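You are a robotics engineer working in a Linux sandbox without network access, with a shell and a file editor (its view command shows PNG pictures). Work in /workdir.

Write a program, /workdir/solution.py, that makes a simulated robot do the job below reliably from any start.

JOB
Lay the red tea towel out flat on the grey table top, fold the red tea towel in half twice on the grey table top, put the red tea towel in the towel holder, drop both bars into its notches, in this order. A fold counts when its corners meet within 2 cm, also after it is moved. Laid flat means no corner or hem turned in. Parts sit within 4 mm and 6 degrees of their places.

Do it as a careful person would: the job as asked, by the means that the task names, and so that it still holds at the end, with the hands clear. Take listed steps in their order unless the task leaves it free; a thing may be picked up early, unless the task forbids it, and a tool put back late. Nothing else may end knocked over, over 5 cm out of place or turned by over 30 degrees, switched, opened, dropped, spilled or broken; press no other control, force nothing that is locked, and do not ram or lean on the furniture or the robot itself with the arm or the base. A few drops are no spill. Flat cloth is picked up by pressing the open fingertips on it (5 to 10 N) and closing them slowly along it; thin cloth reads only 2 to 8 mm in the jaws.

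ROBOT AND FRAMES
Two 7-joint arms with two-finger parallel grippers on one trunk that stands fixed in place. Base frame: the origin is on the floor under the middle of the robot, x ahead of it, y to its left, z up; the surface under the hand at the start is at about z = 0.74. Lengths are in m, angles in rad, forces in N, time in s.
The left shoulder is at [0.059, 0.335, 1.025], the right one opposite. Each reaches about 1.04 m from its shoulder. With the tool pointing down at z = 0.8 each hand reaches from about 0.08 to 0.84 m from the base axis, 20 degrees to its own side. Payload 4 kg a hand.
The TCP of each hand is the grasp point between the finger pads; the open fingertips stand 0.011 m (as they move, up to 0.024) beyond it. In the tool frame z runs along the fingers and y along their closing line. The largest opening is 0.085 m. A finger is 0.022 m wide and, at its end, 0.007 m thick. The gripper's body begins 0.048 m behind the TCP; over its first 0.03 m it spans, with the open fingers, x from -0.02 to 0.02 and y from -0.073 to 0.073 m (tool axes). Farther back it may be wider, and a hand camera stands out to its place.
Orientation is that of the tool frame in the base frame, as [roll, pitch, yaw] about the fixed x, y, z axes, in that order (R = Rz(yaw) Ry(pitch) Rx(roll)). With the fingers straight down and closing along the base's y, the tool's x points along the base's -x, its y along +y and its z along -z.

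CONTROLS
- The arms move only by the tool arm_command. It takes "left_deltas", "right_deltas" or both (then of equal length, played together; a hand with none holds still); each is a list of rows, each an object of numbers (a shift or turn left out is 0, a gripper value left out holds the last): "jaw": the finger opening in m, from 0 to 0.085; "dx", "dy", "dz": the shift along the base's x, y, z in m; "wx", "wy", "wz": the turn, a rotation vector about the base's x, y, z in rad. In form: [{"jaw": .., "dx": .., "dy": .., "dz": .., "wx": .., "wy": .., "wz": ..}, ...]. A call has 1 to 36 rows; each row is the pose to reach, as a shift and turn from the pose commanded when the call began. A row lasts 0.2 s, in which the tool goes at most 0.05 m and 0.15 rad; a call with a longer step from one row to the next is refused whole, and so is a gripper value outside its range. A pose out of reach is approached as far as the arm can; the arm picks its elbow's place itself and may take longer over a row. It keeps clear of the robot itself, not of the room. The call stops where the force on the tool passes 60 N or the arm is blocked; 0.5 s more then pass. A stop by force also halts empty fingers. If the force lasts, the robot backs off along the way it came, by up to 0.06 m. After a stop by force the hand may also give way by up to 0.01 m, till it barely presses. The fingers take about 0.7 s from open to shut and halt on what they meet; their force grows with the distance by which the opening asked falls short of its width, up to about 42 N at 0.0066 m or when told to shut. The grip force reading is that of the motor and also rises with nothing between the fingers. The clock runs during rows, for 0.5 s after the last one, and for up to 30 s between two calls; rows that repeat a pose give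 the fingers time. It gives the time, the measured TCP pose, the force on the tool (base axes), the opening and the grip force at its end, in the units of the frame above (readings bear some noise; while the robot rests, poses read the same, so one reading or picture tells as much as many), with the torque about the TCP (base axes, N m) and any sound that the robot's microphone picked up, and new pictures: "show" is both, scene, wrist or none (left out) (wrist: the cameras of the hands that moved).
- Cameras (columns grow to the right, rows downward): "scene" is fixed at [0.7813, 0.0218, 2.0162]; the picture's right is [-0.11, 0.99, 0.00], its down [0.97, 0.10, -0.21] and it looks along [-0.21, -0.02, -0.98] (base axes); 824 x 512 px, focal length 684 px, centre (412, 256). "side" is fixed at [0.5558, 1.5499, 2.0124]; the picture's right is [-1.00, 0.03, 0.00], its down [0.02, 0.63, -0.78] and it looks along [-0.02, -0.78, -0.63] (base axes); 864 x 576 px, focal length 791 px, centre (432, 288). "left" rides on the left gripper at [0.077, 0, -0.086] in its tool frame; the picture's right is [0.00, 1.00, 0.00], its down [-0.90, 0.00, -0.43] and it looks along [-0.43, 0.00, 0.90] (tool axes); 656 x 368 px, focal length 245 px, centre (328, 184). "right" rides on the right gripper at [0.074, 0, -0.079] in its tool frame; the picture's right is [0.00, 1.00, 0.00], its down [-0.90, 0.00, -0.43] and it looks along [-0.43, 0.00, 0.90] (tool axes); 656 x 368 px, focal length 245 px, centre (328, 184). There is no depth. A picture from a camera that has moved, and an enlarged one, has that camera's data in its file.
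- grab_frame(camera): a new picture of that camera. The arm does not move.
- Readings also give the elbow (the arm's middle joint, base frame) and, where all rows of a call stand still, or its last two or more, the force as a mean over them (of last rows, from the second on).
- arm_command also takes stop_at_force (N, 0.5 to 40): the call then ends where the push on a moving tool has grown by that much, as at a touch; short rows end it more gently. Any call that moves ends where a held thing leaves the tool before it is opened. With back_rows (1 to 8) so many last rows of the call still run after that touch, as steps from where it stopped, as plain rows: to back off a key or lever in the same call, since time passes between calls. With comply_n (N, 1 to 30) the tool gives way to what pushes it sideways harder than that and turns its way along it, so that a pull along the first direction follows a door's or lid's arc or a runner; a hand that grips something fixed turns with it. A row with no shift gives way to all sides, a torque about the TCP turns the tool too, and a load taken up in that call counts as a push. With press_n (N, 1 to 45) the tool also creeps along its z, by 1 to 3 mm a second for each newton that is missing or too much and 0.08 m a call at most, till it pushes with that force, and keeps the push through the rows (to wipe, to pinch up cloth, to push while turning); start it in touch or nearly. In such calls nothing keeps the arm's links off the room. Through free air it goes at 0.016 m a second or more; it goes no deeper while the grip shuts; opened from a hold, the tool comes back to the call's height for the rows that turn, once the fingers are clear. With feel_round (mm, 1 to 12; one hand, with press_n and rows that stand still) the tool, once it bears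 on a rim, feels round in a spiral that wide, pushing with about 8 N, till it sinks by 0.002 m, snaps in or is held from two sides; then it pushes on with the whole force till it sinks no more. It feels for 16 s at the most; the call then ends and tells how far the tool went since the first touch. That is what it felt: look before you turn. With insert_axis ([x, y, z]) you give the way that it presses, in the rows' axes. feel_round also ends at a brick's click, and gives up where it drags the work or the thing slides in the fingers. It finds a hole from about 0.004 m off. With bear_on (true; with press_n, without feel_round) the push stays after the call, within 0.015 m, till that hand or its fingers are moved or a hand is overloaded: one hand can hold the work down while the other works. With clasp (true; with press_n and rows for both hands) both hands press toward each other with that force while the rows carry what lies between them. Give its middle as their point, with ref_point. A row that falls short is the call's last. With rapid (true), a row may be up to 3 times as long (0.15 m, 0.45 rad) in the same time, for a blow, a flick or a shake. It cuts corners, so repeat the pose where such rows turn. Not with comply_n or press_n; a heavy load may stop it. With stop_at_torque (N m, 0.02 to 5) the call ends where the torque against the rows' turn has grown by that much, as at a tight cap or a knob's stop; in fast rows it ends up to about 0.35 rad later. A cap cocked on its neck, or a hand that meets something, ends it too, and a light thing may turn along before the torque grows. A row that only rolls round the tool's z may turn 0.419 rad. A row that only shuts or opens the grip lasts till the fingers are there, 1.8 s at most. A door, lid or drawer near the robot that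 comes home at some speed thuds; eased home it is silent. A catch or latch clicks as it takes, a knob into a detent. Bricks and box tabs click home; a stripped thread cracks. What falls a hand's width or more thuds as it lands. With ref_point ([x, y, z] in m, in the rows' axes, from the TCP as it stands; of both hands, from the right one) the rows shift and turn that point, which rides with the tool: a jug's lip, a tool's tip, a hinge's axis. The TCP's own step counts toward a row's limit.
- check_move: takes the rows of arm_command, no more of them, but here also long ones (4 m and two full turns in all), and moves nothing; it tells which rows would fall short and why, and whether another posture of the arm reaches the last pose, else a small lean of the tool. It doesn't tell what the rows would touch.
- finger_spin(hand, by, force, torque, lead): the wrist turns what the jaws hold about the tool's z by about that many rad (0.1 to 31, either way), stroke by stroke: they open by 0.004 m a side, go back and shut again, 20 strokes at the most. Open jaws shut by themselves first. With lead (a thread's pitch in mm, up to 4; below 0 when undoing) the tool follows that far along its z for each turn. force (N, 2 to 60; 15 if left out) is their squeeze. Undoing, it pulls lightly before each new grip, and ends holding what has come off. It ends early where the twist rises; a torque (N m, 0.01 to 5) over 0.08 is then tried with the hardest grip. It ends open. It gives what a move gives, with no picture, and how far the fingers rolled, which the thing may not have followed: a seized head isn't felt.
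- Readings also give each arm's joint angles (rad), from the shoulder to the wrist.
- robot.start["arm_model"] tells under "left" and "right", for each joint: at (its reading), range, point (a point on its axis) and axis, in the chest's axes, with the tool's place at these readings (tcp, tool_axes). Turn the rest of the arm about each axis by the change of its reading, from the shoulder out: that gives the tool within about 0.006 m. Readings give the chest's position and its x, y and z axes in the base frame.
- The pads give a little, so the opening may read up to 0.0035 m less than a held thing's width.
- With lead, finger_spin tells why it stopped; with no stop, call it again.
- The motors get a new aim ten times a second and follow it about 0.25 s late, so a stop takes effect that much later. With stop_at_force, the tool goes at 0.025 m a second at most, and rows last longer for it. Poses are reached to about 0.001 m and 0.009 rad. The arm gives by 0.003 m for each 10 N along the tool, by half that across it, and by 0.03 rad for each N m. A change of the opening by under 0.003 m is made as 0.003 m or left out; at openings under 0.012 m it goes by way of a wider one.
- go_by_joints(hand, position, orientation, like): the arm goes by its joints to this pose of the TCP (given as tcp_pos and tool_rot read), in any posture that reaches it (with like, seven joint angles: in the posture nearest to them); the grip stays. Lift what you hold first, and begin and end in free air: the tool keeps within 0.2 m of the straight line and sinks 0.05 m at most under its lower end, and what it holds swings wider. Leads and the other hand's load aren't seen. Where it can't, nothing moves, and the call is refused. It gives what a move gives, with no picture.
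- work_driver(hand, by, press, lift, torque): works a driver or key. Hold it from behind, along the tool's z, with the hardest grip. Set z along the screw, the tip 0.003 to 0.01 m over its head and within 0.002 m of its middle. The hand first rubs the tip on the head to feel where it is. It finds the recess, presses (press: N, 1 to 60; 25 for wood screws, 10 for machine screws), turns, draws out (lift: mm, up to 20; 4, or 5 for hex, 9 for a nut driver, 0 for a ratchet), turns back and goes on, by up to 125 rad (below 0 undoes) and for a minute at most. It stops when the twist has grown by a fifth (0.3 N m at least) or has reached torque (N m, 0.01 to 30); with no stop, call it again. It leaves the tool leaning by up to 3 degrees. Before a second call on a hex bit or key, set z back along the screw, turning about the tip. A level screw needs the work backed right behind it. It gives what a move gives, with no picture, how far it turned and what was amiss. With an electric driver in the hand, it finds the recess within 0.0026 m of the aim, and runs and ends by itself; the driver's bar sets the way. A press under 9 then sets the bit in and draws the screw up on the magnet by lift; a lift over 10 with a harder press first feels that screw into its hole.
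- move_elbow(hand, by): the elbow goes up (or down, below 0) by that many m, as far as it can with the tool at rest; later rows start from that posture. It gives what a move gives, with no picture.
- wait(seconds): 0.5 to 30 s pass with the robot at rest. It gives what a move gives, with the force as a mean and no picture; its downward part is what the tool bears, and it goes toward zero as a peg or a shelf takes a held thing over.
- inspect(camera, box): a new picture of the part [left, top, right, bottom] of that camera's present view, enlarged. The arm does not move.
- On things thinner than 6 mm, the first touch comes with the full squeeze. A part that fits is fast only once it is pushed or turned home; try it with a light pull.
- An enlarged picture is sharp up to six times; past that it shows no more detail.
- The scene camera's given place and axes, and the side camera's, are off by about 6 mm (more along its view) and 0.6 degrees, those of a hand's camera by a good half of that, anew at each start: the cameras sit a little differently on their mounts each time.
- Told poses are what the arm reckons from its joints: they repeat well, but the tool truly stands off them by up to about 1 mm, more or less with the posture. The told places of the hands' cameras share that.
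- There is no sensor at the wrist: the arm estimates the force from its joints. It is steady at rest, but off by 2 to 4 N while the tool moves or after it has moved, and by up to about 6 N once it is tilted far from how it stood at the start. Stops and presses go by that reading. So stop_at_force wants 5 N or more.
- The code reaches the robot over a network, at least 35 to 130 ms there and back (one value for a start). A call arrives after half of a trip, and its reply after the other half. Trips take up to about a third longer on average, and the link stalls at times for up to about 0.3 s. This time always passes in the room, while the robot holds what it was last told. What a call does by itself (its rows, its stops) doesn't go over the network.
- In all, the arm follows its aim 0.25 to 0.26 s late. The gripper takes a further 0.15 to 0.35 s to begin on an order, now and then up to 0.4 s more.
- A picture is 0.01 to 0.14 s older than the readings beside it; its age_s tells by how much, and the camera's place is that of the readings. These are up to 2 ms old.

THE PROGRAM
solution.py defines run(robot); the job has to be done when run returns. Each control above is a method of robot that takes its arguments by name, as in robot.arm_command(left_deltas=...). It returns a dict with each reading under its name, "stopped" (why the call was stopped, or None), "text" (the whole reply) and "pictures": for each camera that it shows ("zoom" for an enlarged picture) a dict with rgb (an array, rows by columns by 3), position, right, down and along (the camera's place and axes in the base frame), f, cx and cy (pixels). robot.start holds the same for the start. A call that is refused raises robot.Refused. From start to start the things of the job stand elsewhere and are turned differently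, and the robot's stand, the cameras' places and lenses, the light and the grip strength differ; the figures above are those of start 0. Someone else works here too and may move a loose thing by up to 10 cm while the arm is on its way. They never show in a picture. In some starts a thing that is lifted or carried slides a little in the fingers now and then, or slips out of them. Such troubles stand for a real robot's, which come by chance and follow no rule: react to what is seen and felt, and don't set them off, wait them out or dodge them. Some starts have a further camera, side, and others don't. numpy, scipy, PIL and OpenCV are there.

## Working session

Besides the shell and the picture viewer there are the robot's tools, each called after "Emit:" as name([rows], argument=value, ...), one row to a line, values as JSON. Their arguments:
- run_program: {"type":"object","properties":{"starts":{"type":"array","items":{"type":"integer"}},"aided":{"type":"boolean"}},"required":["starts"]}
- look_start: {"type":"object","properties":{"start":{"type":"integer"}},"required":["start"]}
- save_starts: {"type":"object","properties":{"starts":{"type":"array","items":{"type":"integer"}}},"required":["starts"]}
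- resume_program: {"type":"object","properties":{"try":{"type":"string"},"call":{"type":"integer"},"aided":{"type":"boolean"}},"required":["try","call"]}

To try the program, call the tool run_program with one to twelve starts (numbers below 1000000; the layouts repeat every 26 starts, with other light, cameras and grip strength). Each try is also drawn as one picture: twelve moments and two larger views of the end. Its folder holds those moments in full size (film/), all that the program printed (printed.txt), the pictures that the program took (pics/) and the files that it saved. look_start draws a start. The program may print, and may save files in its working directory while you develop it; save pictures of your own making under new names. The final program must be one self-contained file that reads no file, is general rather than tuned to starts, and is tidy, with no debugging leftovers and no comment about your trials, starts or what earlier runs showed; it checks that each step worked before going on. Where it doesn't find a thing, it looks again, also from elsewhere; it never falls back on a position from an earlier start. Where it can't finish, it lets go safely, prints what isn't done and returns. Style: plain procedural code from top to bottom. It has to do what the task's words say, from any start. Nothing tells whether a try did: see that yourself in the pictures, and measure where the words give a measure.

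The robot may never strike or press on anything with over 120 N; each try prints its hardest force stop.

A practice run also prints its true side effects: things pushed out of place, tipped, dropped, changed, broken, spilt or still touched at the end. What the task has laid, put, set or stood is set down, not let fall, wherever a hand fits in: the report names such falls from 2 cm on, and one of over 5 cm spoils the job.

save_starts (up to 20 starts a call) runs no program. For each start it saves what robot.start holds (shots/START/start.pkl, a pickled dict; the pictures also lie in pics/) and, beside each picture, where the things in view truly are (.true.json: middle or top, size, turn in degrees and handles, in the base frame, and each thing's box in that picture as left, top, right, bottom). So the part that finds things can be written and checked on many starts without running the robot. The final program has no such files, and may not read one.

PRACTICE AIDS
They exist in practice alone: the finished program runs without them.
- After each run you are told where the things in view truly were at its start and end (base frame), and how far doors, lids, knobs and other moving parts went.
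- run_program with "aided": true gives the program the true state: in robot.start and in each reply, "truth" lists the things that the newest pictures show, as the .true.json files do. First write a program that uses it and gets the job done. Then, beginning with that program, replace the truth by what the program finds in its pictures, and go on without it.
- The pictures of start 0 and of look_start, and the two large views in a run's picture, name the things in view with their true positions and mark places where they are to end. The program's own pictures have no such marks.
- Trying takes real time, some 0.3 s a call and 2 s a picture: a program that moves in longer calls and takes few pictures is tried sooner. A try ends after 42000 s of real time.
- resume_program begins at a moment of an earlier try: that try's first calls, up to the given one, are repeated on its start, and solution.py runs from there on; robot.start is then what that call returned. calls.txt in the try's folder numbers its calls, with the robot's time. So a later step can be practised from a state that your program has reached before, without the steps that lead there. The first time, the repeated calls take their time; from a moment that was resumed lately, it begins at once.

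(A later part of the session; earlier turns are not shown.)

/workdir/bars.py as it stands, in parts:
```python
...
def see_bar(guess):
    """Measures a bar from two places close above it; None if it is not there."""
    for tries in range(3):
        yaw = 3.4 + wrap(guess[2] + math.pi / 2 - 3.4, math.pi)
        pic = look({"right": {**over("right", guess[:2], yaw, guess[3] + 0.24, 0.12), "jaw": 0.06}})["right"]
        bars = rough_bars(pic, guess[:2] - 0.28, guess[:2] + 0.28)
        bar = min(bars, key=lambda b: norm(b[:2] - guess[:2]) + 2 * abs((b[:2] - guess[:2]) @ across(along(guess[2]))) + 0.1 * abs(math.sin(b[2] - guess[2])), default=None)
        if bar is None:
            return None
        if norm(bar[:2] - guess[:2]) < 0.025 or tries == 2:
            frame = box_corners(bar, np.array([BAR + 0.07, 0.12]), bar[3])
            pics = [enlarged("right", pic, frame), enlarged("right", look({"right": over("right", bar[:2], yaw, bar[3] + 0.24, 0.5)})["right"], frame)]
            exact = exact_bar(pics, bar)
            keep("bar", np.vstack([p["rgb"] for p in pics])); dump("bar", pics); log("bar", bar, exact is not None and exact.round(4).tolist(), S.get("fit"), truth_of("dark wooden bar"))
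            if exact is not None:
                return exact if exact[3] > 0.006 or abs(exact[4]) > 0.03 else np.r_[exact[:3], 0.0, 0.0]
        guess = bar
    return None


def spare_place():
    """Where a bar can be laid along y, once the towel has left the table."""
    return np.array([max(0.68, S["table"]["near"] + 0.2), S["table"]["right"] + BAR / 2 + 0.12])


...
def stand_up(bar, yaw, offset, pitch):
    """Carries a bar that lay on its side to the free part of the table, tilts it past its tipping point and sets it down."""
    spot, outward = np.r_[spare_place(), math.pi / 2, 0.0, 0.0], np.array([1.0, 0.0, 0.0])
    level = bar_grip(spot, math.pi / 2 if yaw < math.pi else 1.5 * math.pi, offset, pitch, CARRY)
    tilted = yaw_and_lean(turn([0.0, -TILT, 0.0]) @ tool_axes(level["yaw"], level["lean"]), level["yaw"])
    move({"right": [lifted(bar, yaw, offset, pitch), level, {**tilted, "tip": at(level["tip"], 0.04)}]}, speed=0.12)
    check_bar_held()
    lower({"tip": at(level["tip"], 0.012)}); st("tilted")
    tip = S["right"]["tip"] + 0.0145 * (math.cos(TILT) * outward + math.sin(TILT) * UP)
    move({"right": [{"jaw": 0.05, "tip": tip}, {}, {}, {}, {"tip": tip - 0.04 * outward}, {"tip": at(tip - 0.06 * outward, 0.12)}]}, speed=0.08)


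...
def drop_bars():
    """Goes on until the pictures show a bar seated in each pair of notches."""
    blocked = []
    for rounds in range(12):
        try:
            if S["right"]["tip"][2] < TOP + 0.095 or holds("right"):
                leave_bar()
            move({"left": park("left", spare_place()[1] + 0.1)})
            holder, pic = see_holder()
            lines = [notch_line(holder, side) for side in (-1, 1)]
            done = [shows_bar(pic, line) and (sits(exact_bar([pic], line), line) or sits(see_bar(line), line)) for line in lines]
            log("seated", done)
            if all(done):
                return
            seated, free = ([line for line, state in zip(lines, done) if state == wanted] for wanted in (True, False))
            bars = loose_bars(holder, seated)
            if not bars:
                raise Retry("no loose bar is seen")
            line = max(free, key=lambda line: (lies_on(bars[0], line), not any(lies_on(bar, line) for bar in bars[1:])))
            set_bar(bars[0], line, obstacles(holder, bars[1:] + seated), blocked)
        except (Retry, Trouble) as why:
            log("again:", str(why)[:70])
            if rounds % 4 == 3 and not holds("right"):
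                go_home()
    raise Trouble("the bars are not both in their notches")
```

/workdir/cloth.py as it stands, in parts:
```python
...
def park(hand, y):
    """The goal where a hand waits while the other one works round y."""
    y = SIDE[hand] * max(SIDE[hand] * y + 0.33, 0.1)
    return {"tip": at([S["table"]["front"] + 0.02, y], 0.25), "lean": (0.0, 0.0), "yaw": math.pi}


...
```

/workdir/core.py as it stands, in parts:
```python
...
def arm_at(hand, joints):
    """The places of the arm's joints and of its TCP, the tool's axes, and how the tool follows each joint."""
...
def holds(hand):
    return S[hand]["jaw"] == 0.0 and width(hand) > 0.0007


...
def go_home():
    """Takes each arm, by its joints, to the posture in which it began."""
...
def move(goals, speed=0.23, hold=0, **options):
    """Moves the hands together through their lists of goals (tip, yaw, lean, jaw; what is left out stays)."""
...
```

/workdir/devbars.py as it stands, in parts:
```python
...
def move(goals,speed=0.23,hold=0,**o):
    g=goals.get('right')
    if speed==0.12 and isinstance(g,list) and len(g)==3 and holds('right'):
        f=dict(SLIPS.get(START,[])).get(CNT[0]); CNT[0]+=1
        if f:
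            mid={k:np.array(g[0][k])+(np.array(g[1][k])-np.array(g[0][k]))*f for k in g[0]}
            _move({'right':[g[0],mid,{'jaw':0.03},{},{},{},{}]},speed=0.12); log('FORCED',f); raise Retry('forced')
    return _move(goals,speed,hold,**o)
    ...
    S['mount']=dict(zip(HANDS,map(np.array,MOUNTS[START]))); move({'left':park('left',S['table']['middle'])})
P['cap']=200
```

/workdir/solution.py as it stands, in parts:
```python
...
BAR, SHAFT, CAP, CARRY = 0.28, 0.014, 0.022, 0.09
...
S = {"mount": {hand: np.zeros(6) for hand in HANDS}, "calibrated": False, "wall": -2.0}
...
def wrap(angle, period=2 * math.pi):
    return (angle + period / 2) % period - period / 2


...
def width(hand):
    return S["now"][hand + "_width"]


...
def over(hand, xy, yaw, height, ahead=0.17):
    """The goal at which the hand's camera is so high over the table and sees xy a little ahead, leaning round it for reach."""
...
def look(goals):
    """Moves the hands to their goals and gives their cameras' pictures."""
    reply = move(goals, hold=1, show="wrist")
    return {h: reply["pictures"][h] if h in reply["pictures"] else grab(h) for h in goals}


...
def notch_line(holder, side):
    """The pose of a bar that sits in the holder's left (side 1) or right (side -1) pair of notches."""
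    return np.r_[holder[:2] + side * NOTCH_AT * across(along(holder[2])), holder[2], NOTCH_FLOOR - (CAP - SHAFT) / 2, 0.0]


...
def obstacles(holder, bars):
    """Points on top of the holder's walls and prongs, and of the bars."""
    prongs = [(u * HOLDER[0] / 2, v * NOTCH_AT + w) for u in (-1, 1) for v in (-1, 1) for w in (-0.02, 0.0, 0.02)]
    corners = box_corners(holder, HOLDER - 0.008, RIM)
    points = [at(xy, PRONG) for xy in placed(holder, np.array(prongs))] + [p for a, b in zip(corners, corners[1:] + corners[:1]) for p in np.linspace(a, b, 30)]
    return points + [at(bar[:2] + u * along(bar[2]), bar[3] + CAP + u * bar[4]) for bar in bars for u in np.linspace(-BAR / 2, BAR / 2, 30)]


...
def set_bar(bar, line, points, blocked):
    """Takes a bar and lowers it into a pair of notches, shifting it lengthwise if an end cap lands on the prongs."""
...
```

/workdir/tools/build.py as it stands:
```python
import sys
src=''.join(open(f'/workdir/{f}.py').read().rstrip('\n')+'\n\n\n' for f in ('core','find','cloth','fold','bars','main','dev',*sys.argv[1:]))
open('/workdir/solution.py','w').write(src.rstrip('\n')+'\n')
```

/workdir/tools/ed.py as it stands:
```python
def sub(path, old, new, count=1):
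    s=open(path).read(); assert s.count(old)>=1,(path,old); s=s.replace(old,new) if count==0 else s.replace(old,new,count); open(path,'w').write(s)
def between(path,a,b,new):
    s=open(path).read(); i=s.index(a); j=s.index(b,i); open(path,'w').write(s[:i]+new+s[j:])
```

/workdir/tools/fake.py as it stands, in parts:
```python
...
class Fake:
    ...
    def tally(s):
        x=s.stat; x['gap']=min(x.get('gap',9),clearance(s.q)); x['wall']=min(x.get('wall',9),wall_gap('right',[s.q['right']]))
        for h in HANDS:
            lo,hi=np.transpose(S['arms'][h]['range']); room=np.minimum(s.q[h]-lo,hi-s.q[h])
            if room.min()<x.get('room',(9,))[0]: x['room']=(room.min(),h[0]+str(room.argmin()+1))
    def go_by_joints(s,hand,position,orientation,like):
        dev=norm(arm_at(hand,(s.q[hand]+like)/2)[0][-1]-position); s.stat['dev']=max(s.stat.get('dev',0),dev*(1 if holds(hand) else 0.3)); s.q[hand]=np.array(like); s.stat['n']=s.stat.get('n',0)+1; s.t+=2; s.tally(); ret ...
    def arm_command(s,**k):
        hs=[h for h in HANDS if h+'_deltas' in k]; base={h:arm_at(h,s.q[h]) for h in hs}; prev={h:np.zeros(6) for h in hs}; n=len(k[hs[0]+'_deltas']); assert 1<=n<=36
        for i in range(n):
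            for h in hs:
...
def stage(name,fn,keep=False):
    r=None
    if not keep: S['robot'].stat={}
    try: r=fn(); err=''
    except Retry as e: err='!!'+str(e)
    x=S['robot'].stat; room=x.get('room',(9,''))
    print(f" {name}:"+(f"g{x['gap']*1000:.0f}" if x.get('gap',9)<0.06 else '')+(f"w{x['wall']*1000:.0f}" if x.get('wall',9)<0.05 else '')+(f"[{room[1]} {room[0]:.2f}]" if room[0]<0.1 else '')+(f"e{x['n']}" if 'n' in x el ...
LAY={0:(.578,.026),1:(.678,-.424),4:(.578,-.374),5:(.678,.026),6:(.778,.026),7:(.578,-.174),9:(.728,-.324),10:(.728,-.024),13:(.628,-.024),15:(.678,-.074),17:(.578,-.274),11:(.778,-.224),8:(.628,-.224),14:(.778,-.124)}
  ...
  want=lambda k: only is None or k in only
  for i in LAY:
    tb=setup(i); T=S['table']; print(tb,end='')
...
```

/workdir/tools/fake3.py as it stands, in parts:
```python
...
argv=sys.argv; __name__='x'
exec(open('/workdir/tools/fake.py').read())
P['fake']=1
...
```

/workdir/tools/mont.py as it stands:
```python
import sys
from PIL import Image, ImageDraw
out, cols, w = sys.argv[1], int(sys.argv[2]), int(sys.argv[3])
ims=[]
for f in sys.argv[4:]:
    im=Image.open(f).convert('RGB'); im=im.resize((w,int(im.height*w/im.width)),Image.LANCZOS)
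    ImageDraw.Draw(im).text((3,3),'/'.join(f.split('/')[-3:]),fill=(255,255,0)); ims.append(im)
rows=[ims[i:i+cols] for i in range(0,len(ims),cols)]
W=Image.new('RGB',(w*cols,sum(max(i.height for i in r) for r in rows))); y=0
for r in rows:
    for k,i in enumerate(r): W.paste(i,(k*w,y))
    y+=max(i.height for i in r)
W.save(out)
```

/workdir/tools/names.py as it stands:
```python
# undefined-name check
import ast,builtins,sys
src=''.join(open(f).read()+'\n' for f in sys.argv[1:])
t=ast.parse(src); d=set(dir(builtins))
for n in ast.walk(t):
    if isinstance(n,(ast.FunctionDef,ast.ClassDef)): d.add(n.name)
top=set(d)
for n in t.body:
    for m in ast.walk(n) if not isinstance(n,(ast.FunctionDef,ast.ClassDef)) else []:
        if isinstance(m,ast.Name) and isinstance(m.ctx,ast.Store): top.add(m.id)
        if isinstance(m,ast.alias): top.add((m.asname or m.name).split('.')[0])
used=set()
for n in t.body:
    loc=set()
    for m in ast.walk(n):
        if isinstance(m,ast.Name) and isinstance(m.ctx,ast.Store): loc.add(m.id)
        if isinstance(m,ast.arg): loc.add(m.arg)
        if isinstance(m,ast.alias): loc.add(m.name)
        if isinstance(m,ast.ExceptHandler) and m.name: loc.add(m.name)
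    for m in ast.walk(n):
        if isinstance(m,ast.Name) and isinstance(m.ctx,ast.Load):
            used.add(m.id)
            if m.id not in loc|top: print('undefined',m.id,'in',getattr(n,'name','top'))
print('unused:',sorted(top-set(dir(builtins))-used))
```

```bash
cd /workdir; cat > /tmp/e3.py <<'E'
exec(open('/workdir/tools/ed.py').read())
sub('bars.py','''            if rounds % 4 == 3 and not holds("right"):
                go_home()
''','')
sub('bars.py','''            move({"left": park("left", spare_place()[1] + 0.1)})
''','''            if rounds % 5 == 4:
                go_home()
            move({"left": park("left", spare_place()[1] + 0.1)})
''')
E
python3 /tmp/e3.py; sed -n '90,200p' tools/fake.py
```

```text
      def drop(hs):
        move(pair(T['near']+.08,.39,.38,yaw=math.pi,lean=(0,0),jaw=0.0))
        for h in hs: S[h]['jaw']=0.04
        put_down()
      stage('pd',lambda:[drop(x) for x in ([],['left'],['right'])])
    if want('fold'):
      middle_end=lambda b,h:b['middle']+SIDE[h]*b['way']*.246
      stage('f1',lambda:[survey_pictures(),first_fold(dict(middle=m,way=np.array([0,1.]),length=LONG,breadth=SHORT))])
      m=np.array([T['front']+SHORT/4,strip_y()]); survey_pictures(); look({h: over(h, m+[0,SIDE[h]*.2], side_yaw(h), 0.27, 0.2) for h in HANDS})
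      def see_stack(hand,middle,way,base=0.0):
        look({hand: {**over(hand, middle, math.pi + wrap(heading(way) - math.pi / 2, math.pi), 0.32, 0.2), "jaw": 0.085}}); return dict(middle=middle,way=way,length=.246,breadth=.178,view=0)
      edge_from=lambda *a:.123
      sp=dict(middle=m,way=along(math.pi/2+P.get('skew',0)),length=.494,breadth=.178,view=0)
      corner_near=lambda v,g,u,w:g; held_depth=lambda p,d:d; P['fake']=1
      cloth_view=lambda *a:1; show=lambda *a,**k:None
      _tf=take_flap if '_tf' not in globals() else _tf
      def take_flap(*a):
        d=_tf(*a); stage('K',lambda:0,keep=True); return d
      g=stage('f2',lambda:second_fold(sp))
      if g is not None:
        b=stage('lk',lambda:[look({'right':over('right',S['holder'][:2],math.pi,.44,.22)}),see_stack('right',g,np.array([0,-1.]))])
        stage('in',lambda:[into_holder(b[1]),log('END',S['right']['tip'][:2]-S['holder'][:2],S['right']['yaw']),see_stack('right',S['holder'][:2],np.array([0,-1.]))])
        print([(np.round(l[1],3).tolist(),round(math.degrees(l[2])-180)) for l in L if l[0]=='END'][-1:],end='')
        def fb():
            look({"right": over("right", S['holder'][:2] + [0.0, 0.1], math.pi, 0.44, 0.22)}); move({"left": park("left", S["table"]["middle"])})
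            pinch_ridge({'right':S['holder'][:2]},[0,1.],.05,.016); move({"right": {"tip": at(S['holder'][:2], 0.55)}}, speed=0.15); put_down()
        stage('fb',fb)
    if want('bars'):
      move({'left':park('left',T['middle'])}); S['robot'].grip=SHAFT; see_holder=lambda:(look({'right':over('right',S['holder'][:2],math.pi,.44,.22)}),(S['holder'],0))[1]
      for side,dx,dy,a in ((-1,-.17,0.05,1.5),(1,-.24,-0.01,1.65),(1,-.1,0.0,0.6),(-1,0.0,-.07,0.0)):
        def seq():
            look({'right':{**over('right',S['holder'][:2],math.pi,.44,.22),'jaw':.085}}); look({"right": over("right", S['holder'][:2]-[.2,0], math.pi, 0.4)})
            bar=np.r_[S['holder'][:2]+[dx,dy],a,0,0]
            look({"right":over("right", bar[:2], math.pi + wrap(bar[2] + math.pi / 2, math.pi), 0.24, 0.1)})
            look({"right":over("right", bar[:2], math.pi + wrap(bar[2] + math.pi / 2, math.pi), 0.24, -0.35)}); set_bar(bar,notch_line(S['holder'],side),obstacles(S['holder'],[]),[])
        stage('bar',seq)
    print([l for l in L if 'winding' in l[0]][:2] or ''); L.clear()
```

```bash
cd /workdir; cat > /tmp/e4.py <<'E'
exec(open('/workdir/tools/ed.py').read())
between('tools/fake.py',"      for side,dx,dy,a in ((-1,-.17","    print([l for l in L if 'winding'","""      for side,dx,dy,a,g in ((-1,-.17,0.05,1.5,SHAFT),(1,-.24,-0.01,1.65,.021),(1,-.1,0.0,0.6,.021),(-1,0.0,-.07,0.0,SHAFT),(1,0,0,0,SHAFT)):
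        def seq():
            S['robot'].grip=g; move({"left": park("left", spare_place()[1] + 0.1)})
            look({'right':{**over('right',S['holder'][:2],math.pi,.44,.22),'jaw':.085}}); look({"right": over("right", S['holder'][:2]-[.17,0], math.pi, 0.42)})
            bar=np.r_[S['holder'][:2]+[dx,dy],a,0,0] if dx or dy else np.r_[spare_place(),1.57,0,0]
            if not (dx or dy): look({"right": over("right", spare_place(), math.pi, 0.42)})
            yaw=3.4+wrap(bar[2]+math.pi/2-3.4,math.pi)
            look({"right":over("right", bar[:2], yaw, 0.24, 0.12)})
            look({"right":over("right", bar[:2], yaw, 0.24, 0.5)}); set_bar(bar,notch_line(S['holder'],side),obstacles(S['holder'],[]),[])
        stage('bar',seq)
""")
E
python3 /tmp/e4.py; python3 tools/build.py; python3 tools/names.py solution.py; time python3 tools/fake.py bars
```

```text
unused: ['V', 'jaws', 'on_plane', 'restore', 'saved_view', 'set_table', 'sidelook', 'zoom']
(0.578, 0.026) sv:e1 bar: bar:[r7 -0.04] bar:[r7 0.04] bar:w9 bar:
(0.678, -0.424) sv: bar: bar: bar:e1 bar:w37e1 bar:
(0.578, -0.374) sv: bar: bar: bar:e1 bar:w9[r7 -0.89]e4d4 bar:
(0.678, 0.026) sv: bar:w45 bar: bar: bar:w9e1 bar:
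(0.778, 0.026) sv: bar:e1 bar: bar:[r7 -0.20]e1 bar:w9[r7 -0.09]e1 bar:
(0.578, -0.174) sv: bar: bar: bar: bar:w9e1 bar:
(0.728, -0.324) sv: bar: bar:e1 bar:e1 bar:w26e2 bar:
(0.728, -0.024) sv: bar: bar:e1 bar: bar:w9e1 bar:
(0.628, -0.024) sv:e2 bar: bar: bar: bar:w9e1 bar:
(0.678, -0.074) sv:[r7 0.09]e1d5 bar: bar: bar: bar:w9e1 bar:
(0.578, -0.274) sv: bar: bar:e1 bar:e1 bar:w9e2 bar:
(0.778, -0.224) sv: bar: bar: bar: bar:w19e1 bar:
(0.628, -0.224) sv: bar: bar: bar: bar:w9e2 bar:
(0.778, -0.124) sv: bar: bar: bar: bar:w10e1 bar:
real	0m34.488s
user	0m34.473s
sys	0m0.115s
```

```bash
cd /workdir; sed -i 's/guess\[3\] + 0.24, 0.12)/guess[3] + 0.24, 0.2)/; s/bar\[3\] + 0.24, 0.5)/bar[3] + 0.24, 0.54)/' bars.py; sed -i 's/yaw, 0.24, 0.12)/yaw, 0.24, 0.2)/; s/yaw, 0.24, 0.5)/yaw, 0.24, 0.54)/' tools/fake.py; cat > /tmp/t10.py <<'E'
src=open('/workdir/tools/fake.py').read()
src=src.replace("            s.tally()\n        s.t+=0.2*n+0.5","            s.tally()\n        if 'right' in hs and s.stat['room'][0]<0.03: print('\\n  viol',s.stat.pop('room'),S['right']['yaw'],s.q['right'].round(2),arm_at('right',s.q['right'])[0][-1].round(3),end='')\n        s.t+=0.2*n+0.5")
src=src.replace("for i in LAY:","for i in (0,4,6,17,1,9):")
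import sys; sys.argv=['x','bars']
exec(src)
print(np.array(S['arms']['right']['range']))
E
python3 /tmp/t10.py
```

```text
(0.578, 0.026) sv:e1 bar:
  viol (np.float64(0.025360211822187395), 'r7') 1.649999999999999 [ 1.24  1.5   0.87  0.6   0.2   1.08 -3.03] [0.661 0.168 0.792]
  viol (np.float64(-0.0042369795450318826), 'r7') 1.3630505260800811 [ 1.23  1.55  0.87  0.56  0.19  1.09 -3.06] [0.661 0.168 0.764]
  viol (np.float64(-0.02981288521639902), 'r7') 1.363050526087183 [ 1.38  1.32  0.88  0.83  0.22  1.06 -3.  ] [0.609 0.168 0.872] bar: bar:[r7 0.06] bar:w28 bar:
(0.578, -0.374) sv: bar: bar: bar:e1 bar:w28e2 bar:
(0.778, 0.026) sv: bar:e1 bar:
  viol (np.float64(-0.12470874641193719), 'r7') 0.5999999999999983 [ 1.28  1.26  0.7   1.16  0.5   0.41 -3.18] [0.66  0.182 0.794]
  viol (np.float64(-0.16248848871310484), 'r7') 1.5707962197048526 [ 1.28  1.32  0.72  1.14  0.5   0.39 -3.22] [0.66  0.182 0.766]
  viol (np.float64(-0.19546953754094654), 'r7') 1.5707962197052519 [ 1.39  1.08  0.71  1.3   0.52  0.48 -3.14] [0.609 0.182 0.874] bar:e1
  viol (np.float64(-0.08722013150235153), 'r7') 1.5707962197112102 [-0.02  0.8  -0.39  0.56  0.29  1.69 -0.18] [ 0.695 -0.278  1.089] bar:w28e1 bar:
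(0.578, -0.274) sv: bar: bar: bar:e1 bar:w28e1 bar:
(0.678, -0.424) sv: bar: bar: bar:e1 bar:e1 bar:
(0.728, -0.324) sv: bar: bar:e1 bar:e1 bar:w42e1 bar:
[[-3.05433  3.05433]
 [-2.19911  2.19911]
 [-3.05433  3.05433]
 [ 0.03491  2.53073]
 [-3.05433  3.05433]
 [-2.04204  2.04204]
 [-3.05433  3.05433]]
```

```bash
cd /workdir; sed -i 's/bar_grip(spot, math.pi \/ 2 if yaw < math.pi else 1.5 \* math.pi, offset/bar_grip(spot, 1.5 * math.pi, offset/' bars.py; python3 tools/fake.py bars; python3 - <<'E'
exec(open('/workdir/tools/ed.py').read())
sub('devbars.py',"if speed==0.12 and isinstance(g,list) and len(g)==3 and holds('right'):","if speed==0.12 and isinstance(g,list) and len(g)==3 and holds('right') and width('right')<0.017:")
sub('devbars.py',"P['cap']=200","P['cap']=230")
E
python3 tools/build.py devbars; python3 tools/names.py solution.py
```

```text
(0.578, 0.026) sv:e1 bar: bar:[r4 0.10] bar: bar:w28 bar:
(0.678, -0.424) sv: bar: bar: bar:e2 bar:e1 bar:
(0.578, -0.374) sv: bar: bar: bar: bar:w28e2 bar:
(0.678, 0.026) sv: bar:w45 bar: bar: bar:w28e1 bar:
(0.778, 0.026) sv: bar:e1 bar: bar:e1d7 bar:w28e1 bar:
(0.578, -0.174) sv: bar: bar: bar: bar:w28e1 bar:
(0.728, -0.324) sv: bar: bar:e1 bar: bar:w42e2 bar:[r7 0.05]e9d6[('   winding', 'right', np.float64(0.27888931675512696), np.float64(3.141592653589793)), ('   winding', 'right', np.float64(0.16059878788097892), np.float64(3.141592653589793))]
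(0.728, -0.024) sv: bar: bar:e1 bar: bar:w28e1 bar:
(0.628, -0.024) sv:e2 bar: bar: bar: bar:w28e1 bar:
(0.678, -0.074) sv:[r7 0.09]e1d5 bar: bar: bar: bar:w28 bar:
(0.578, -0.274) sv: bar: bar: bar: bar:w28e1 bar:
(0.778, -0.224) sv: bar: bar: bar: bar:w36e1 bar:
(0.628, -0.224) sv: bar: bar: bar:e1 bar:w28e1 bar:
(0.778, -0.124) sv: bar: bar: bar: bar:w29e1 bar:
unused: ['V', 'jaws', 'on_plane', 'restore', 'saved_view', 'set_table', 'sidelook', 'zoom']
```

Emit:
run_program(starts=[7,14,0,17,1,6,9,5,13,11,18,4], aided=true)

```text
start 7: the program ran to its end; ended at 111 s after 63 calls; force stops 0; side effects: none; picture: runs/080_start7/film.png
truly, at the start (base frame, m): red tea towel middle [0.447, -0.008, 0.765], its own corners [[0.405, 0.076, 0.741], [0.352, -0.029, 0.741], [0.446, -0.041, 0.786], [0.6, 0.091, 0.743]], 21% lying open; grey table top top [0.578, -0.174, 0.74], turned -90.0 degrees; towel holder top [0.518, -0.474, 0.748], turned -90.0 degrees; dark wooden bar middle [0.271, -0.492, 0.751], turned -179.0 degrees; dark wooden bar middle [0.327, -0.404, 0.751], turned -176.0 degrees; towel holder middle [0.518, -0.474, 0.77], turned -90.0 degrees
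truly, at the end (base frame, m): red tea towel middle [0.447, -0.008, 0.765], its own corners [[0.405, 0.076, 0.741], [0.352, -0.029, 0.741], [0.446, -0.041, 0.786], [0.6, 0.091, 0.743]], 21% lying open; grey table top top [0.578, -0.174, 0.74], turned -90.0 degrees; towel holder top [0.518, -0.474, 0.748], turned -90.0 degrees; dark wooden bar middle [0.518, -0.544, 0.793], turned -90.0 degrees; dark wooden bar middle [0.517, -0.404, 0.793], turned -90.0 degrees; tap handle middle [0.428, 0.574, 0.892], turned -90.0 degrees; ribbed cover nut middle [0.468, 0.574, 0.852], turned -90.0 degrees; scrap dish middle [0.343, 0.434, 0.751], turned -90.0 degrees; towel holder middle [0.518, -0.474, 0.77], turned -90.0 degrees; scaled cartridge middle [0.416, 0.719, 0.774], turned -90.0 degrees; leaflet middle [0.746, 0.574, 0.873], turned -90.0 degrees
The towel lies folded in the holder, and both bars sit in their notches.

start 14: the program ran to its end; ended at 231 s after 136 calls; force stops 0; side effects: none; picture: runs/080_start14/film.png
truly, at the start (base frame, m): red tea towel middle [0.596, 0.083, 0.766], its own corners [[0.569, 0.173, 0.743], [0.493, 0.073, 0.748], [0.56, 0.077, 0.801], [0.763, 0.145, 0.742]], 18% lying open; grey table top top [0.728, -0.024, 0.74], turned -90.0 degrees; towel holder top [0.668, -0.324, 0.748], turned -90.0 degrees; dark wooden bar middle [0.418, -0.329, 0.751], turned 176.0 degrees; dark wooden bar middle [0.501, -0.328, 0.751], turned -176.0 degrees; towel holder middle [0.668, -0.324, 0.77], turned -90.0 degrees
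truly, at the end (base frame, m): red tea towel middle [0.596, 0.083, 0.766], its own corners [[0.569, 0.173, 0.743], [0.493, 0.073, 0.748], [0.56, 0.077, 0.801], [0.763, 0.145, 0.742]], 18% lying open; grey table top top [0.728, -0.024, 0.74], turned -90.0 degrees; towel holder top [0.668, -0.324, 0.748], turned -90.0 degrees; dark wooden bar middle [0.583, -0.38, 0.797], turned 38.0 degrees; dark wooden bar middle [0.501, -0.328, 0.751], turned -176.0 degrees; towel holder middle [0.668, -0.324, 0.77], turned -90.0 degrees; scrap dish middle [0.493, 0.584, 0.751], turned -90.0 degrees; tap handle middle [0.579, 0.724, 0.892], turned -90.0 degrees; ribbed cover nut middle [0.618, 0.724, 0.852], turned -90.0 degrees; scaled cartridge middle [0.567, 0.869, 0.774], turned -90.0 degrees

start 0: the program ran to its end; ended at 231 s after 219 calls; force stops 0; side effects: none; picture: runs/080_start0/film.png
truly, at the start (base frame, m): red tea towel middle [0.424, 0.136, 0.764], its own corners [[0.403, 0.217, 0.745], [0.323, 0.13, 0.741], [0.355, 0.019, 0.758], [0.584, 0.217, 0.746]], 20% lying open; grey table top top [0.578, 0.026, 0.74], turned -90.0 degrees; towel holder top [0.518, -0.274, 0.748], turned -90.0 degrees; dark wooden bar middle [0.284, -0.263, 0.751], turned -5.0 degrees; dark wooden bar middle [0.341, -0.274, 0.751], turned -180.0 degrees; towel holder middle [0.518, -0.274, 0.77], turned -90.0 degrees
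truly, at the end (base frame, m): red tea towel middle [0.424, 0.136, 0.764], its own corners [[0.403, 0.217, 0.745], [0.323, 0.13, 0.741], [0.355, 0.019, 0.758], [0.584, 0.217, 0.746]], 20% lying open; grey table top top [0.578, 0.026, 0.74], turned -90.0 degrees; towel holder top [0.518, -0.274, 0.748], turned -90.0 degrees; dark wooden bar middle [0.284, -0.263, 0.751], turned -5.0 degrees; dark wooden bar middle [0.341, -0.274, 0.751], turned -180.0 degrees; towel holder middle [0.518, -0.274, 0.77], turned -90.0 degrees; tap handle middle [0.428, 0.774, 0.892], turned -90.0 degrees; ribbed cover nut middle [0.468, 0.774, 0.852], turned -90.0 degrees; scrap dish middle [0.343, 0.634, 0.751], turned -90.0 degrees; scaled cartridge middle [0.416, 0.919, 0.774], turned -90.0 degrees; leaflet middle [0.746, 0.774, 0.873], turned -90.0 degrees

start 17: the program ran to its end; ended at 230 s after 131 calls; force stops 0; side effects: none; picture: runs/080_start17/film.png
truly, at the start (base frame, m): red tea towel middle [0.435, -0.152, 0.767], its own corners [[0.461, -0.068, 0.741], [0.341, -0.132, 0.742], [0.411, -0.191, 0.796], [0.617, -0.113, 0.742]], 20% lying open; grey table top top [0.578, -0.274, 0.74], turned -90.0 degrees; towel holder top [0.518, -0.574, 0.748], turned -90.0 degrees; dark wooden bar middle [0.266, -0.495, 0.751], turned -179.0 degrees; dark wooden bar middle [0.32, -0.611, 0.751], turned 176.0 degrees; towel holder middle [0.518, -0.574, 0.77], turned -90.0 degrees
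truly, at the end (base frame, m):

start 1: the program ran to its end; ended at 232 s after 149 calls; force stops 0; side effects: none; picture: runs/080_start1/film.png
truly, at the start (base frame, m): red tea towel middle [0.559, -0.349, 0.765], its own corners [[0.542, -0.246, 0.746], [0.435, -0.323, 0.741], [0.511, -0.495, 0.741], [0.708, -0.268, 0.741]], 22% lying open; grey table top top [0.678, -0.424, 0.74], turned -90.0 degrees; towel holder top [0.618, -0.724, 0.748], turned -90.0 degrees; dark wooden bar middle [0.386, -0.74, 0.751], turned -4.0 degrees; dark wooden bar middle [0.456, -0.742, 0.751], turned -179.0 degrees; scrap dish middle [0.443, 0.184, 0.751], turned -90.0 degrees; tap handle middle [0.528, 0.324, 0.892], turned -90.0 degrees; ribbed cover nut middle [0.568, 0.324, 0.852], turned -90.0 degrees
truly, at the end (base frame, m): red tea towel middle [0.559, -0.349, 0.765], its own corners [[0.542, -0.246, 0.746], [0.435, -0.323, 0.741], [0.511, -0.495, 0.741], [0.708, -0.268, 0.741]], 22% lying open; grey table top top [0.678, -0.424, 0.74], turned -90.0 degrees; towel holder top [0.62, -0.724, 0.748], turned -90.0 degrees; dark wooden bar middle [0.618, -0.794, 0.793], turned -90.0 degrees; dark wooden bar middle [0.619, -0.793, 0.815], turned -90.0 degrees; towel holder middle [0.62, -0.724, 0.77], turned -90.0 degrees; scrap dish middle [0.443, 0.184, 0.751], turned -90.0 degrees; tap handle middle [0.528, 0.324, 0.892], turned -90.0 degrees; ribbed cover nut middle [0.568, 0.324, 0.852], turned -90.0 degrees; scaled cartridge middle [0.516, 0.469, 0.774], turned -90.0 degrees

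start 6: the program ran to its end; ended at 231 s after 223 calls; force stops 0; side effects: none; picture: runs/080_start6/film.png
truly, at the start (base frame, m): red tea towel middle [0.636, 0.251, 0.766], its own corners [[0.661, 0.335, 0.741], [0.558, 0.281, 0.747], [0.553, 0.113, 0.741], [0.783, 0.217, 0.741]], 21% lying open; grey table top top [0.778, 0.026, 0.74], turned -90.0 degrees; towel holder top [0.718, -0.274, 0.748], turned -90.0 degrees; dark wooden bar middle [0.495, -0.264, 0.751], turned -179.0 degrees; dark wooden bar middle [0.554, -0.252, 0.751], turned -178.0 degrees; towel holder middle [0.718, -0.274, 0.77], turned -90.0 degrees
truly, at the end (base frame, m): red tea towel middle [0.636, 0.251, 0.766], its own corners [[0.661, 0.335, 0.741], [0.558, 0.281, 0.747], [0.553, 0.113, 0.741], [0.783, 0.217, 0.741]], 21% lying open; grey table top top [0.778, 0.026, 0.74], turned -90.0 degrees; towel holder top [0.718, -0.274, 0.748], turned -90.0 degrees; dark wooden bar middle [0.495, -0.264, 0.751], turned -179.0 degrees; dark wooden bar middle [0.554, -0.252, 0.751], turned -178.0 degrees; towel holder middle [0.718, -0.274, 0.77], turned -90.0 degrees; scrap dish middle [0.543, 0.634, 0.751], turned -90.0 degrees; tap handle middle [0.629, 0.774, 0.892], turned -90.0 degrees; ribbed cover nut middle [0.668, 0.774, 0.852], turned -90.0 degrees; scaled cartridge middle [0.617, 0.919, 0.774], turned -90.0 degrees

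start 9: the program ran to its end; ended at 242 s after 132 calls; force stops 0; side effects: none; picture: runs/080_start9/film.png
truly, at the start (base frame, m): red tea towel middle [0.598, -0.181, 0.764], its own corners [[0.535, -0.102, 0.742], [0.479, -0.191, 0.741], [0.603, -0.205, 0.793], [0.741, -0.143, 0.741]], 18% lying open; grey table top top [0.728, -0.324, 0.74], turned -90.0 degrees; towel holder top [0.668, -0.624, 0.748], turned -90.0 degrees; dark wooden bar middle [0.426, -0.622, 0.751], turned -179.0 degrees; dark wooden bar middle [0.494, -0.623, 0.751], turned -176.0 degrees; towel holder middle [0.668, -0.624, 0.77], turned -90.0 degrees
truly, at the end (base frame, m): red tea towel middle [0.598, -0.181, 0.764], its own corners [[0.535, -0.102, 0.742], [0.479, -0.191, 0.741], [0.603, -0.205, 0.793], [0.741, -0.143, 0.741]], 18% lying open; grey table top top [0.728, -0.324, 0.74], turned -90.0 degrees; towel holder top [0.668, -0.624, 0.748], turned -90.0 degrees; dark wooden bar middle [0.668, -0.694, 0.793], turned -90.0 degrees; dark wooden bar middle [0.666, -0.694, 0.815], turned -90.0 degrees; scrap dish middle [0.493, 0.284, 0.751], turned -90.0 degrees; tap handle middle [0.579, 0.424, 0.892], turned -90.0 degrees; ribbed cover nut middle [0.618, 0.424, 0.852], turned -90.0 degrees; towel holder middle [0.668, -0.624, 0.77], turned -90.0 degrees; scaled cartridge middle [0.567, 0.569, 0.774], turned -90.0 degrees

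start 5: the program ran to its end; ended at 231 s after 217 calls; force stops 0; side effects: none; picture: runs/080_start5/film.png
truly, at the start (base frame, m): red tea towel middle [0.52, 0.228, 0.767], its own corners [[0.498, 0.309, 0.741], [0.44, 0.201, 0.742], [0.504, 0.187, 0.786], [0.647, 0.336, 0.749]], 17% lying open; grey table top top [0.678, 0.026, 0.74], turned -90.0 degrees; towel holder top [0.618, -0.274, 0.748], turned -90.0 degrees; dark wooden bar middle [0.394, -0.242, 0.751], turned 178.0 degrees; dark wooden bar middle [0.445, -0.279, 0.751], turned 179.0 degrees; towel holder middle [0.618, -0.274, 0.77], turned -90.0 degrees
truly, at the end (base frame, m): red tea towel middle [0.52, 0.228, 0.767], its own corners [[0.498, 0.309, 0.741], [0.44, 0.201, 0.742], [0.504, 0.187, 0.786], [0.647, 0.336, 0.749]], 17% lying open; grey table top top [0.678, 0.026, 0.74], turned -90.0 degrees; towel holder top [0.618, -0.274, 0.748], turned -90.0 degrees; dark wooden bar middle [0.394, -0.242, 0.751], turned 178.0 degrees; dark wooden bar middle [0.445, -0.279, 0.751], turned 179.0 degrees; towel holder middle [0.618, -0.274, 0.77], turned -90.0 degrees; scrap dish middle [0.443, 0.634, 0.751], turned -90.0 degrees; tap handle middle [0.528, 0.774, 0.892], turned -90.0 degrees; ribbed cover nut middle [0.568, 0.774, 0.852], turned -90.0 degrees; scaled cartridge middle [0.516, 0.919, 0.774], turned -90.0 degrees

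start 13: the program ran to its end; ended at 231 s after 108 calls; force stops 0; side effects: none; picture: runs/080_start13/film.png
truly, at the start (base frame, m): red tea towel middle [0.476, 0.128, 0.765], its own corners [[0.43, 0.209, 0.746], [0.386, 0.098, 0.741], [0.46, 0.003, 0.782], [0.596, 0.232, 0.741]], 19% lying open; grey table top top [0.628, -0.024, 0.74], turned -90.0 degrees; towel holder top [0.568, -0.324, 0.748], turned -90.0 degrees; dark wooden bar middle [0.334, -0.237, 0.751], turned 6.0 degrees; dark wooden bar middle [0.403, -0.319, 0.751], turned -180.0 degrees; towel holder middle [0.568, -0.324, 0.77], turned -90.0 degrees
truly, at the end (base frame, m): red tea towel middle [0.476, 0.128, 0.765], its own corners [[0.43, 0.209, 0.746], [0.386, 0.098, 0.741], [0.46, 0.003, 0.782], [0.596, 0.232, 0.741]], 19% lying open; grey table top top [0.628, -0.024, 0.74], turned -90.0 degrees; towel holder top [0.568, -0.324, 0.748], turned -90.0 degrees; dark wooden bar middle [0.569, -0.394, 0.793], turned 90.0 degrees; dark wooden bar middle [0.698, 0.162, 0.753], turned -179.0 degrees; tap handle middle [0.478, 0.724, 0.892], turned -90.0 degrees; ribbed cover nut middle [0.518, 0.724, 0.852], turned -90.0 degrees; scrap dish middle [0.393, 0.584, 0.751], turned -90.0 degrees; scaled cartridge middle [0.466, 0.869, 0.774], turned -90.0 degrees; towel holder middle [0.568, -0.324, 0.77], turned -90.0 degrees

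start 11: the program ran to its end; ended at 231 s after 175 calls; force stops 0; side effects: none; picture: runs/080_start11/film.png
truly, at the start (base frame, m): red tea towel middle [0.568, -0.104, 0.767], its own corners [[0.526, -0.025, 0.742], [0.468, -0.141, 0.744], [0.629, -0.243, 0.741], [0.663, 0.013, 0.741]], 20% lying open; grey table top top [0.678, -0.324, 0.74], turned -90.0 degrees; towel holder top [0.618, -0.624, 0.748], turned -90.0 degrees; dark wooden bar middle [0.376, -0.602, 0.751], turned 172.0 degrees; dark wooden bar middle [0.454, -0.64, 0.751], turned -178.0 degrees; towel holder middle [0.618, -0.624, 0.77], turned -90.0 degrees
truly, at the end (base frame, m): red tea towel middle [0.568, -0.104, 0.767], its own corners [[0.526, -0.025, 0.742], [0.468, -0.141, 0.744], [0.629, -0.243, 0.741], [0.663, 0.013, 0.741]], 20% lying open; grey table top top [0.678, -0.324, 0.74], turned -90.0 degrees; towel holder top [0.618, -0.624, 0.748], turned -90.0 degrees; dark wooden bar middle [0.617, -0.694, 0.793], turned 90.0 degrees; dark wooden bar middle [0.454, -0.64, 0.751], turned -178.0 degrees; scrap dish middle [0.443, 0.284, 0.751], turned -90.0 degrees; tap handle middle [0.529, 0.424, 0.892], turned -90.0 degrees; ribbed cover nut middle [0.568, 0.424, 0.852], turned -90.0 degrees; towel holder middle [0.618, -0.624, 0.77], turned -90.0 degrees; scaled cartridge middle [0.517, 0.569, 0.774], turned -90.0 degrees

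start 18: the program ran to its end; ended at 230 s after 128 calls; force stops 0; side effects: none; picture: runs/080_start18/film.png
truly, at the start (base frame, m): red tea towel middle [0.668, 0.224, 0.764], its own corners [[0.637, 0.311, 0.741], [0.563, 0.198, 0.741], [0.614, 0.089, 0.749], [0.753, 0.318, 0.746]], 20% lying open; grey table top top [0.778, 0.026, 0.74], turned -90.0 degrees; towel holder top [0.718, -0.274, 0.748], turned -90.0 degrees; dark wooden bar middle [0.472, -0.304, 0.751], turned 178.0 degrees; dark wooden bar middle [0.541, -0.281, 0.751], turned -172.0 degrees
truly, at the end (base frame, m): red tea towel middle [0.668, 0.224, 0.764], its own corners [[0.637, 0.311, 0.741], [0.563, 0.198, 0.741], [0.614, 0.089, 0.749], [0.753, 0.318, 0.746]], 20% lying open; grey table top top [0.778, 0.026, 0.74], turned -90.0 degrees; towel holder top [0.718, -0.274, 0.748], turned -90.0 degrees; dark wooden bar middle [0.717, -0.344, 0.793], turned 90.0 degrees; dark wooden bar middle [0.541, -0.281, 0.751], turned -172.0 degrees; towel holder middle [0.718, -0.274, 0.77], turned -90.0 degrees; scrap dish middle [0.543, 0.634, 0.751], turned -90.0 degrees; tap handle middle [0.628, 0.774, 0.892], turned -90.0 degrees; ribbed cover nut middle [0.668, 0.774, 0.852], turned -90.0 degrees; scaled cartridge middle [0.616, 0.919, 0.774], turned -90.0 degrees

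start 4: the program ran to its end; ended at 179 s after 104 calls; force stops 0; side effects: none; picture: runs/080_start4/film.png
truly, at the start (base frame, m): red tea towel middle [0.515, -0.192, 0.768], its own corners [[0.454, -0.115, 0.741], [0.408, -0.239, 0.741], [0.56, -0.327, 0.751], [0.623, -0.097, 0.741]], 20% lying open; grey table top top [0.578, -0.374, 0.74], turned -90.0 degrees; towel holder top [0.518, -0.674, 0.748], turned -90.0 degrees; dark wooden bar middle [0.274, -0.641, 0.751], turned -178.0 degrees; dark wooden bar middle [0.334, -0.633, 0.751], turned 176.0 degrees; towel holder middle [0.518, -0.674, 0.77], turned -90.0 degrees; scrap dish middle [0.343, 0.234, 0.751], turned -90.0 degrees; tap handle middle [0.429, 0.374, 0.892], turned -90.0 degrees
truly, at the end (base frame, m): red tea towel middle [0.515, -0.192, 0.768], its own corners [[0.454, -0.115, 0.741], [0.408, -0.239, 0.741], [0.56, -0.327, 0.751], [0.623, -0.097, 0.741]], 20% lying open; grey table top top [0.578, -0.374, 0.74], turned -90.0 degrees; towel holder top [0.518, -0.674, 0.748], turned -90.0 degrees; dark wooden bar middle [0.517, -0.604, 0.793], turned -90.0 degrees; dark wooden bar middle [0.519, -0.744, 0.793], turned 90.0 degrees; tap handle middle [0.429, 0.374, 0.892], turned -90.0 degrees; ribbed cover nut middle [0.468, 0.374, 0.852], turned -90.0 degrees; scrap dish middle [0.343, 0.234, 0.751], turned -90.0 degrees; towel holder middle [0.518, -0.674, 0.77], turned -90.0 degrees; scaled cartridge middle [0.417, 0.519, 0.774], turned -90.0 degrees; leaflet middle [0.747, 0.374, 0.873], turned -90.0 degrees
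The towel lies folded in the holder, and both bars sit in their notches.
```

```bash
cd /workdir; mkdir -p keep080; cp -r runs/080_* keep080/ 2>/dev/null; for s in 0 6 5 11; do echo "== $s"; cut -c1-200 keep080/080_start$s/log.txt | grep -v "^edges\|^zone\|^{\|^       \[\[\|elbow" | head -14; done
```

```text
== 0
holder [0.521, -0.274, 0.0, 0.0, 0.0] [0.5181, -0.2728, 0.0012, -0.0043, 0.0] (1.0,) [([0.518, -0.274, 0.77], -90.0, 0)]
seated [np.False_, np.False_]
bars at [0.348, -0.273] [[0.341, -0.274, 1.571, 0.0, 0.0], [0.281, -0.266, 1.466, 0.0, 0.0]]
bar [0.341, -0.274, 1.571, 0.0, 0.0] False (1.0,) [([0.284, -0.263, 0.751], -5.0, 0), ([0.341, -0.274, 0.751], -180.0, 0)]
bar [0.341, -0.274, 1.571, 0.0, 0.0] False (1.0,) [([0.284, -0.263, 0.751], -5.0, 0), ([0.341, -0.274, 0.751], -180.0, 0)]
bar [0.341, -0.274, 1.571, 0.0, 0.0] False (1.0,) [([0.284, -0.263, 0.751], -5.0, 0), ([0.341, -0.274, 0.751], -180.0, 0)]
bar [0.281, -0.266, 1.466, 0.0, 0.0] False (1.0,) [([0.284, -0.263, 0.751], -5.0, 0), ([0.341, -0.274, 0.751], -180.0, 0)]
bar [0.281, -0.266, 1.466, 0.0, 0.0] False (1.0,) [([0.284, -0.263, 0.751], -5.0, 0), ([0.341, -0.274, 0.751], -180.0, 0)]
bar [0.281, -0.266, 1.466, 0.0, 0.0] False (1.0,) [([0.284, -0.263, 0.751], -5.0, 0), ([0.341, -0.274, 0.751], -180.0, 0)]
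bars at [0.518, -0.273] [[0.353, -0.274, 1.571, 0.02, 0.0], [0.329, -0.218, 1.466, 0.055, 0.0]]
bar [0.341, -0.274, 1.571, 0.0, 0.0] False (1.0,) [([0.284, -0.263, 0.751], -5.0, 0), ([0.341, -0.274, 0.751], -180.0, 0)]
bar [0.341, -0.274, 1.571, 0.0, 0.0] False (1.0,) [([0.284, -0.263, 0.751], -5.0, 0), ([0.341, -0.274, 0.751], -180.0, 0)]
bar [0.341, -0.274, 1.571, 0.0, 0.0] False (1.0,) [([0.284, -0.263, 0.751], -5.0, 0), ([0.341, -0.274, 0.751], -180.0, 0)]
bar [0.341, -0.274, 1.571, 0.0, 0.0] False (1.0,) [([0.284, -0.263, 0.751], -5.0, 0), ([0.341, -0.274, 0.751], -180.0, 0)]
== 6
holder [0.717, -0.272, 0.0, 0.0, 0.0] [0.7175, -0.2727, 0.0014, -0.0033, 0.0] (1.0,) [([0.718, -0.274, 0.77], -90.0, 0)]
seated [np.False_, np.False_]
bars at [0.547, -0.273] [[0.493, -0.264, 1.571, 0.0, 0.0], [0.553, -0.252, -1.536, 0.0, 0.0]]
bar [0.497, -0.26, 1.571, 0.02, 0.0] False (1.0,) [([0.495, -0.264, 0.751], -179.0, 0), ([0.554, -0.252, 0.751], -178.0, 0)]
bar [0.493, -0.264, 1.571, 0.0, 0.0] False (1.0,) [([0.495, -0.264, 0.751], -179.0, 0), ([0.554, -0.252, 0.751], -178.0, 0)]
bar [0.497, -0.26, 1.571, 0.02, 0.0] False (1.0,) [([0.495, -0.264, 0.751], -179.0, 0), ([0.554, -0.252, 0.751], -178.0, 0)]
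bar [0.553, -0.252, -1.536, 0.0, 0.0] False (1.0,) [([0.495, -0.264, 0.751], -179.0, 0), ([0.554, -0.252, 0.751], -178.0, 0)]
bar [0.553, -0.252, -1.536, 0.0, 0.0] False (1.0,) [([0.495, -0.264, 0.751], -179.0, 0), ([0.554, -0.252, 0.751], -178.0, 0)]
bar [0.553, -0.252, -1.536, 0.0, 0.0] False (1.0,) [([0.495, -0.264, 0.751], -179.0, 0), ([0.554, -0.252, 0.751], -178.0, 0)]
bars at [0.717, -0.273] [[0.553, -0.252, -1.536, 0.0, 0.0], [0.493, -0.28, -1.536, 0.0, 0.0]]
bar [0.553, -0.252, -1.536, 0.0, 0.0] False (1.0,) [([0.495, -0.264, 0.751], -179.0, 0), ([0.554, -0.252, 0.751], -178.0, 0)]
bar [0.553, -0.252, -1.536, 0.0, 0.0] False (1.0,) [([0.495, -0.264, 0.751], -179.0, 0), ([0.554, -0.252, 0.751], -178.0, 0)]
bar [0.553, -0.252, -1.536, 0.0, 0.0] False (1.0,) [([0.495, -0.264, 0.751], -179.0, 0), ([0.554, -0.252, 0.751], -178.0, 0)]
bar [0.497, -0.26, 1.571, 0.02, 0.0] False (1.0,) [([0.495, -0.264, 0.751], -179.0, 0), ([0.554, -0.252, 0.751], -178.0, 0)]
== 5
holder [0.616, -0.276, 0.0, 0.0, 0.0] [0.6166, -0.2731, -0.0016, -0.0019, 0.0] (1.0,) [([0.618, -0.274, 0.77], -90.0, 0)]
seated [np.False_, np.False_]
bars at [0.447, -0.273] [[0.396, -0.244, 1.536, 0.02, 0.0], [0.444, -0.28, 1.571, 0.0, 0.0]]
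bar [0.388, -0.244, 1.536, 0.0, 0.0] False (1.0,) [([0.394, -0.242, 0.751], 178.0, 0), ([0.445, -0.279, 0.751], 179.0, 0)]
bar [0.388, -0.244, 1.536, 0.0, 0.0] False (1.0,) [([0.394, -0.242, 0.751], 178.0, 0), ([0.445, -0.279, 0.751], 179.0, 0)]
bar [0.392, -0.24, 1.536, 0.0, 0.0] False (1.0,) [([0.394, -0.242, 0.751], 178.0, 0), ([0.445, -0.279, 0.751], 179.0, 0)]
bar [0.44, -0.28, 1.536, 0.0, 0.0] False (1.0,) [([0.394, -0.242, 0.751], 178.0, 0), ([0.445, -0.279, 0.751], 179.0, 0)]
bar [0.44, -0.284, 1.536, 0.0, 0.0] False (1.0,) [([0.394, -0.242, 0.751], 178.0, 0), ([0.445, -0.279, 0.751], 179.0, 0)]
bar [0.444, -0.276, 1.571, 0.02, 0.0] False (1.0,) [([0.394, -0.242, 0.751], 178.0, 0), ([0.445, -0.279, 0.751], 179.0, 0)]
bars at [0.617, -0.273] [[0.468, -0.268, 1.536, 0.042, 0.0], [0.404, -0.264, 1.536, 0.02, 0.0]]
bar [0.448, -0.276, 1.571, 0.02, 0.0] False (1.0,) [([0.394, -0.242, 0.751], 178.0, 0), ([0.445, -0.279, 0.751], 179.0, 0)]
bar [0.44, -0.28, 1.536, 0.0, 0.0] False (1.0,) [([0.394, -0.242, 0.751], 178.0, 0), ([0.445, -0.279, 0.751], 179.0, 0)]
bar [0.44, -0.28, 1.536, 0.0, 0.0] False (1.0,) [([0.394, -0.242, 0.751], 178.0, 0), ([0.445, -0.279, 0.751], 179.0, 0)]
bar [0.388, -0.244, 1.536, 0.0, 0.0] False (1.0,) [([0.394, -0.242, 0.751], 178.0, 0), ([0.445, -0.279, 0.751], 179.0, 0)]
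== 11
holder [0.617, -0.626, 0.0, 0.0, 0.0] [0.616, -0.6248, 0.0007, -0.0022, -0.0001] (1.0,) [([0.618, -0.624, 0.77], -90.0, 0)]
seated [np.False_, np.False_]
bars at [0.446, -0.625] [[0.373, -0.602, 1.431, 0.0, 0.0], [0.453, -0.642, -1.536, 0.0, 0.0]]
bar [0.373, -0.606, 1.431, 0.0, 0.0] [0.3753, -0.6026, 1.4406, -0.0001, 0.0016] (1.0, 0.76) [([0.376, -0.602, 0.751], 172.0, 0), ([0.454, -0.64, 0.751], -178.0, 0)]
bar [0.453, -0.642, -1.536, 0.0, 0.0] False (1.0, 0.76) [([0.376, -0.602, 0.751], 172.0, 0), ([0.454, -0.64, 0.751], -178.0, 0)]
bar [0.453, -0.642, -1.536, 0.0, 0.0] False (1.0, 0.76) [([0.376, -0.602, 0.751], 172.0, 0), ([0.454, -0.64, 0.751], -178.0, 0)]
bar [0.453, -0.642, -1.536, 0.0, 0.0] False (1.0, 0.76) [([0.376, -0.602, 0.751], 172.0, 0), ([0.454, -0.64, 0.751], -178.0, 0)]
bars at [0.616, -0.625] [[0.461, -0.642, -1.536, 0.02, 0.0], [0.417, -0.574, 1.431, 0.055, 0.0]]
bar [0.453, -0.642, -1.536, 0.0, 0.0] False (1.0, 0.76) [([0.376, -0.602, 0.751], 172.0, 0), ([0.454, -0.64, 0.751], -178.0, 0)]
bar [0.453, -0.642, -1.536, 0.0, 0.0] False (1.0, 0.76) [([0.376, -0.602, 0.751], 172.0, 0), ([0.454, -0.64, 0.751], -178.0, 0)]
bar [0.453, -0.642, -1.536, 0.0, 0.0] False (1.0, 0.76) [([0.376, -0.602, 0.751], 172.0, 0), ([0.454, -0.64, 0.751], -178.0, 0)]
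bar [0.373, -0.606, 1.431, 0.0, 0.0] [0.3753, -0.6026, 1.4415, -0.0, -0.0013] (0.76, 0.8) [([0.376, -0.602, 0.751], 172.0, 0), ([0.454, -0.64, 0.751], -178.0, 0)]
bars at [0.68, -0.198] []
bars at None [[0.461, -0.662, -1.536, 0.0, 0.0], [0.377, -0.63, 1.431, 0.0, 0.0]]
```

```bash
cd /workdir; f(){ ls keep080/080_start$1/v*_bar.jpg | sed -n "$2p"; }; python3 tools/mont.py /tmp/m.png 4 400 $(f 0 1) $(f 6 1) $(f 11 1) $(f 11 2)
```

```text
(no output)
```

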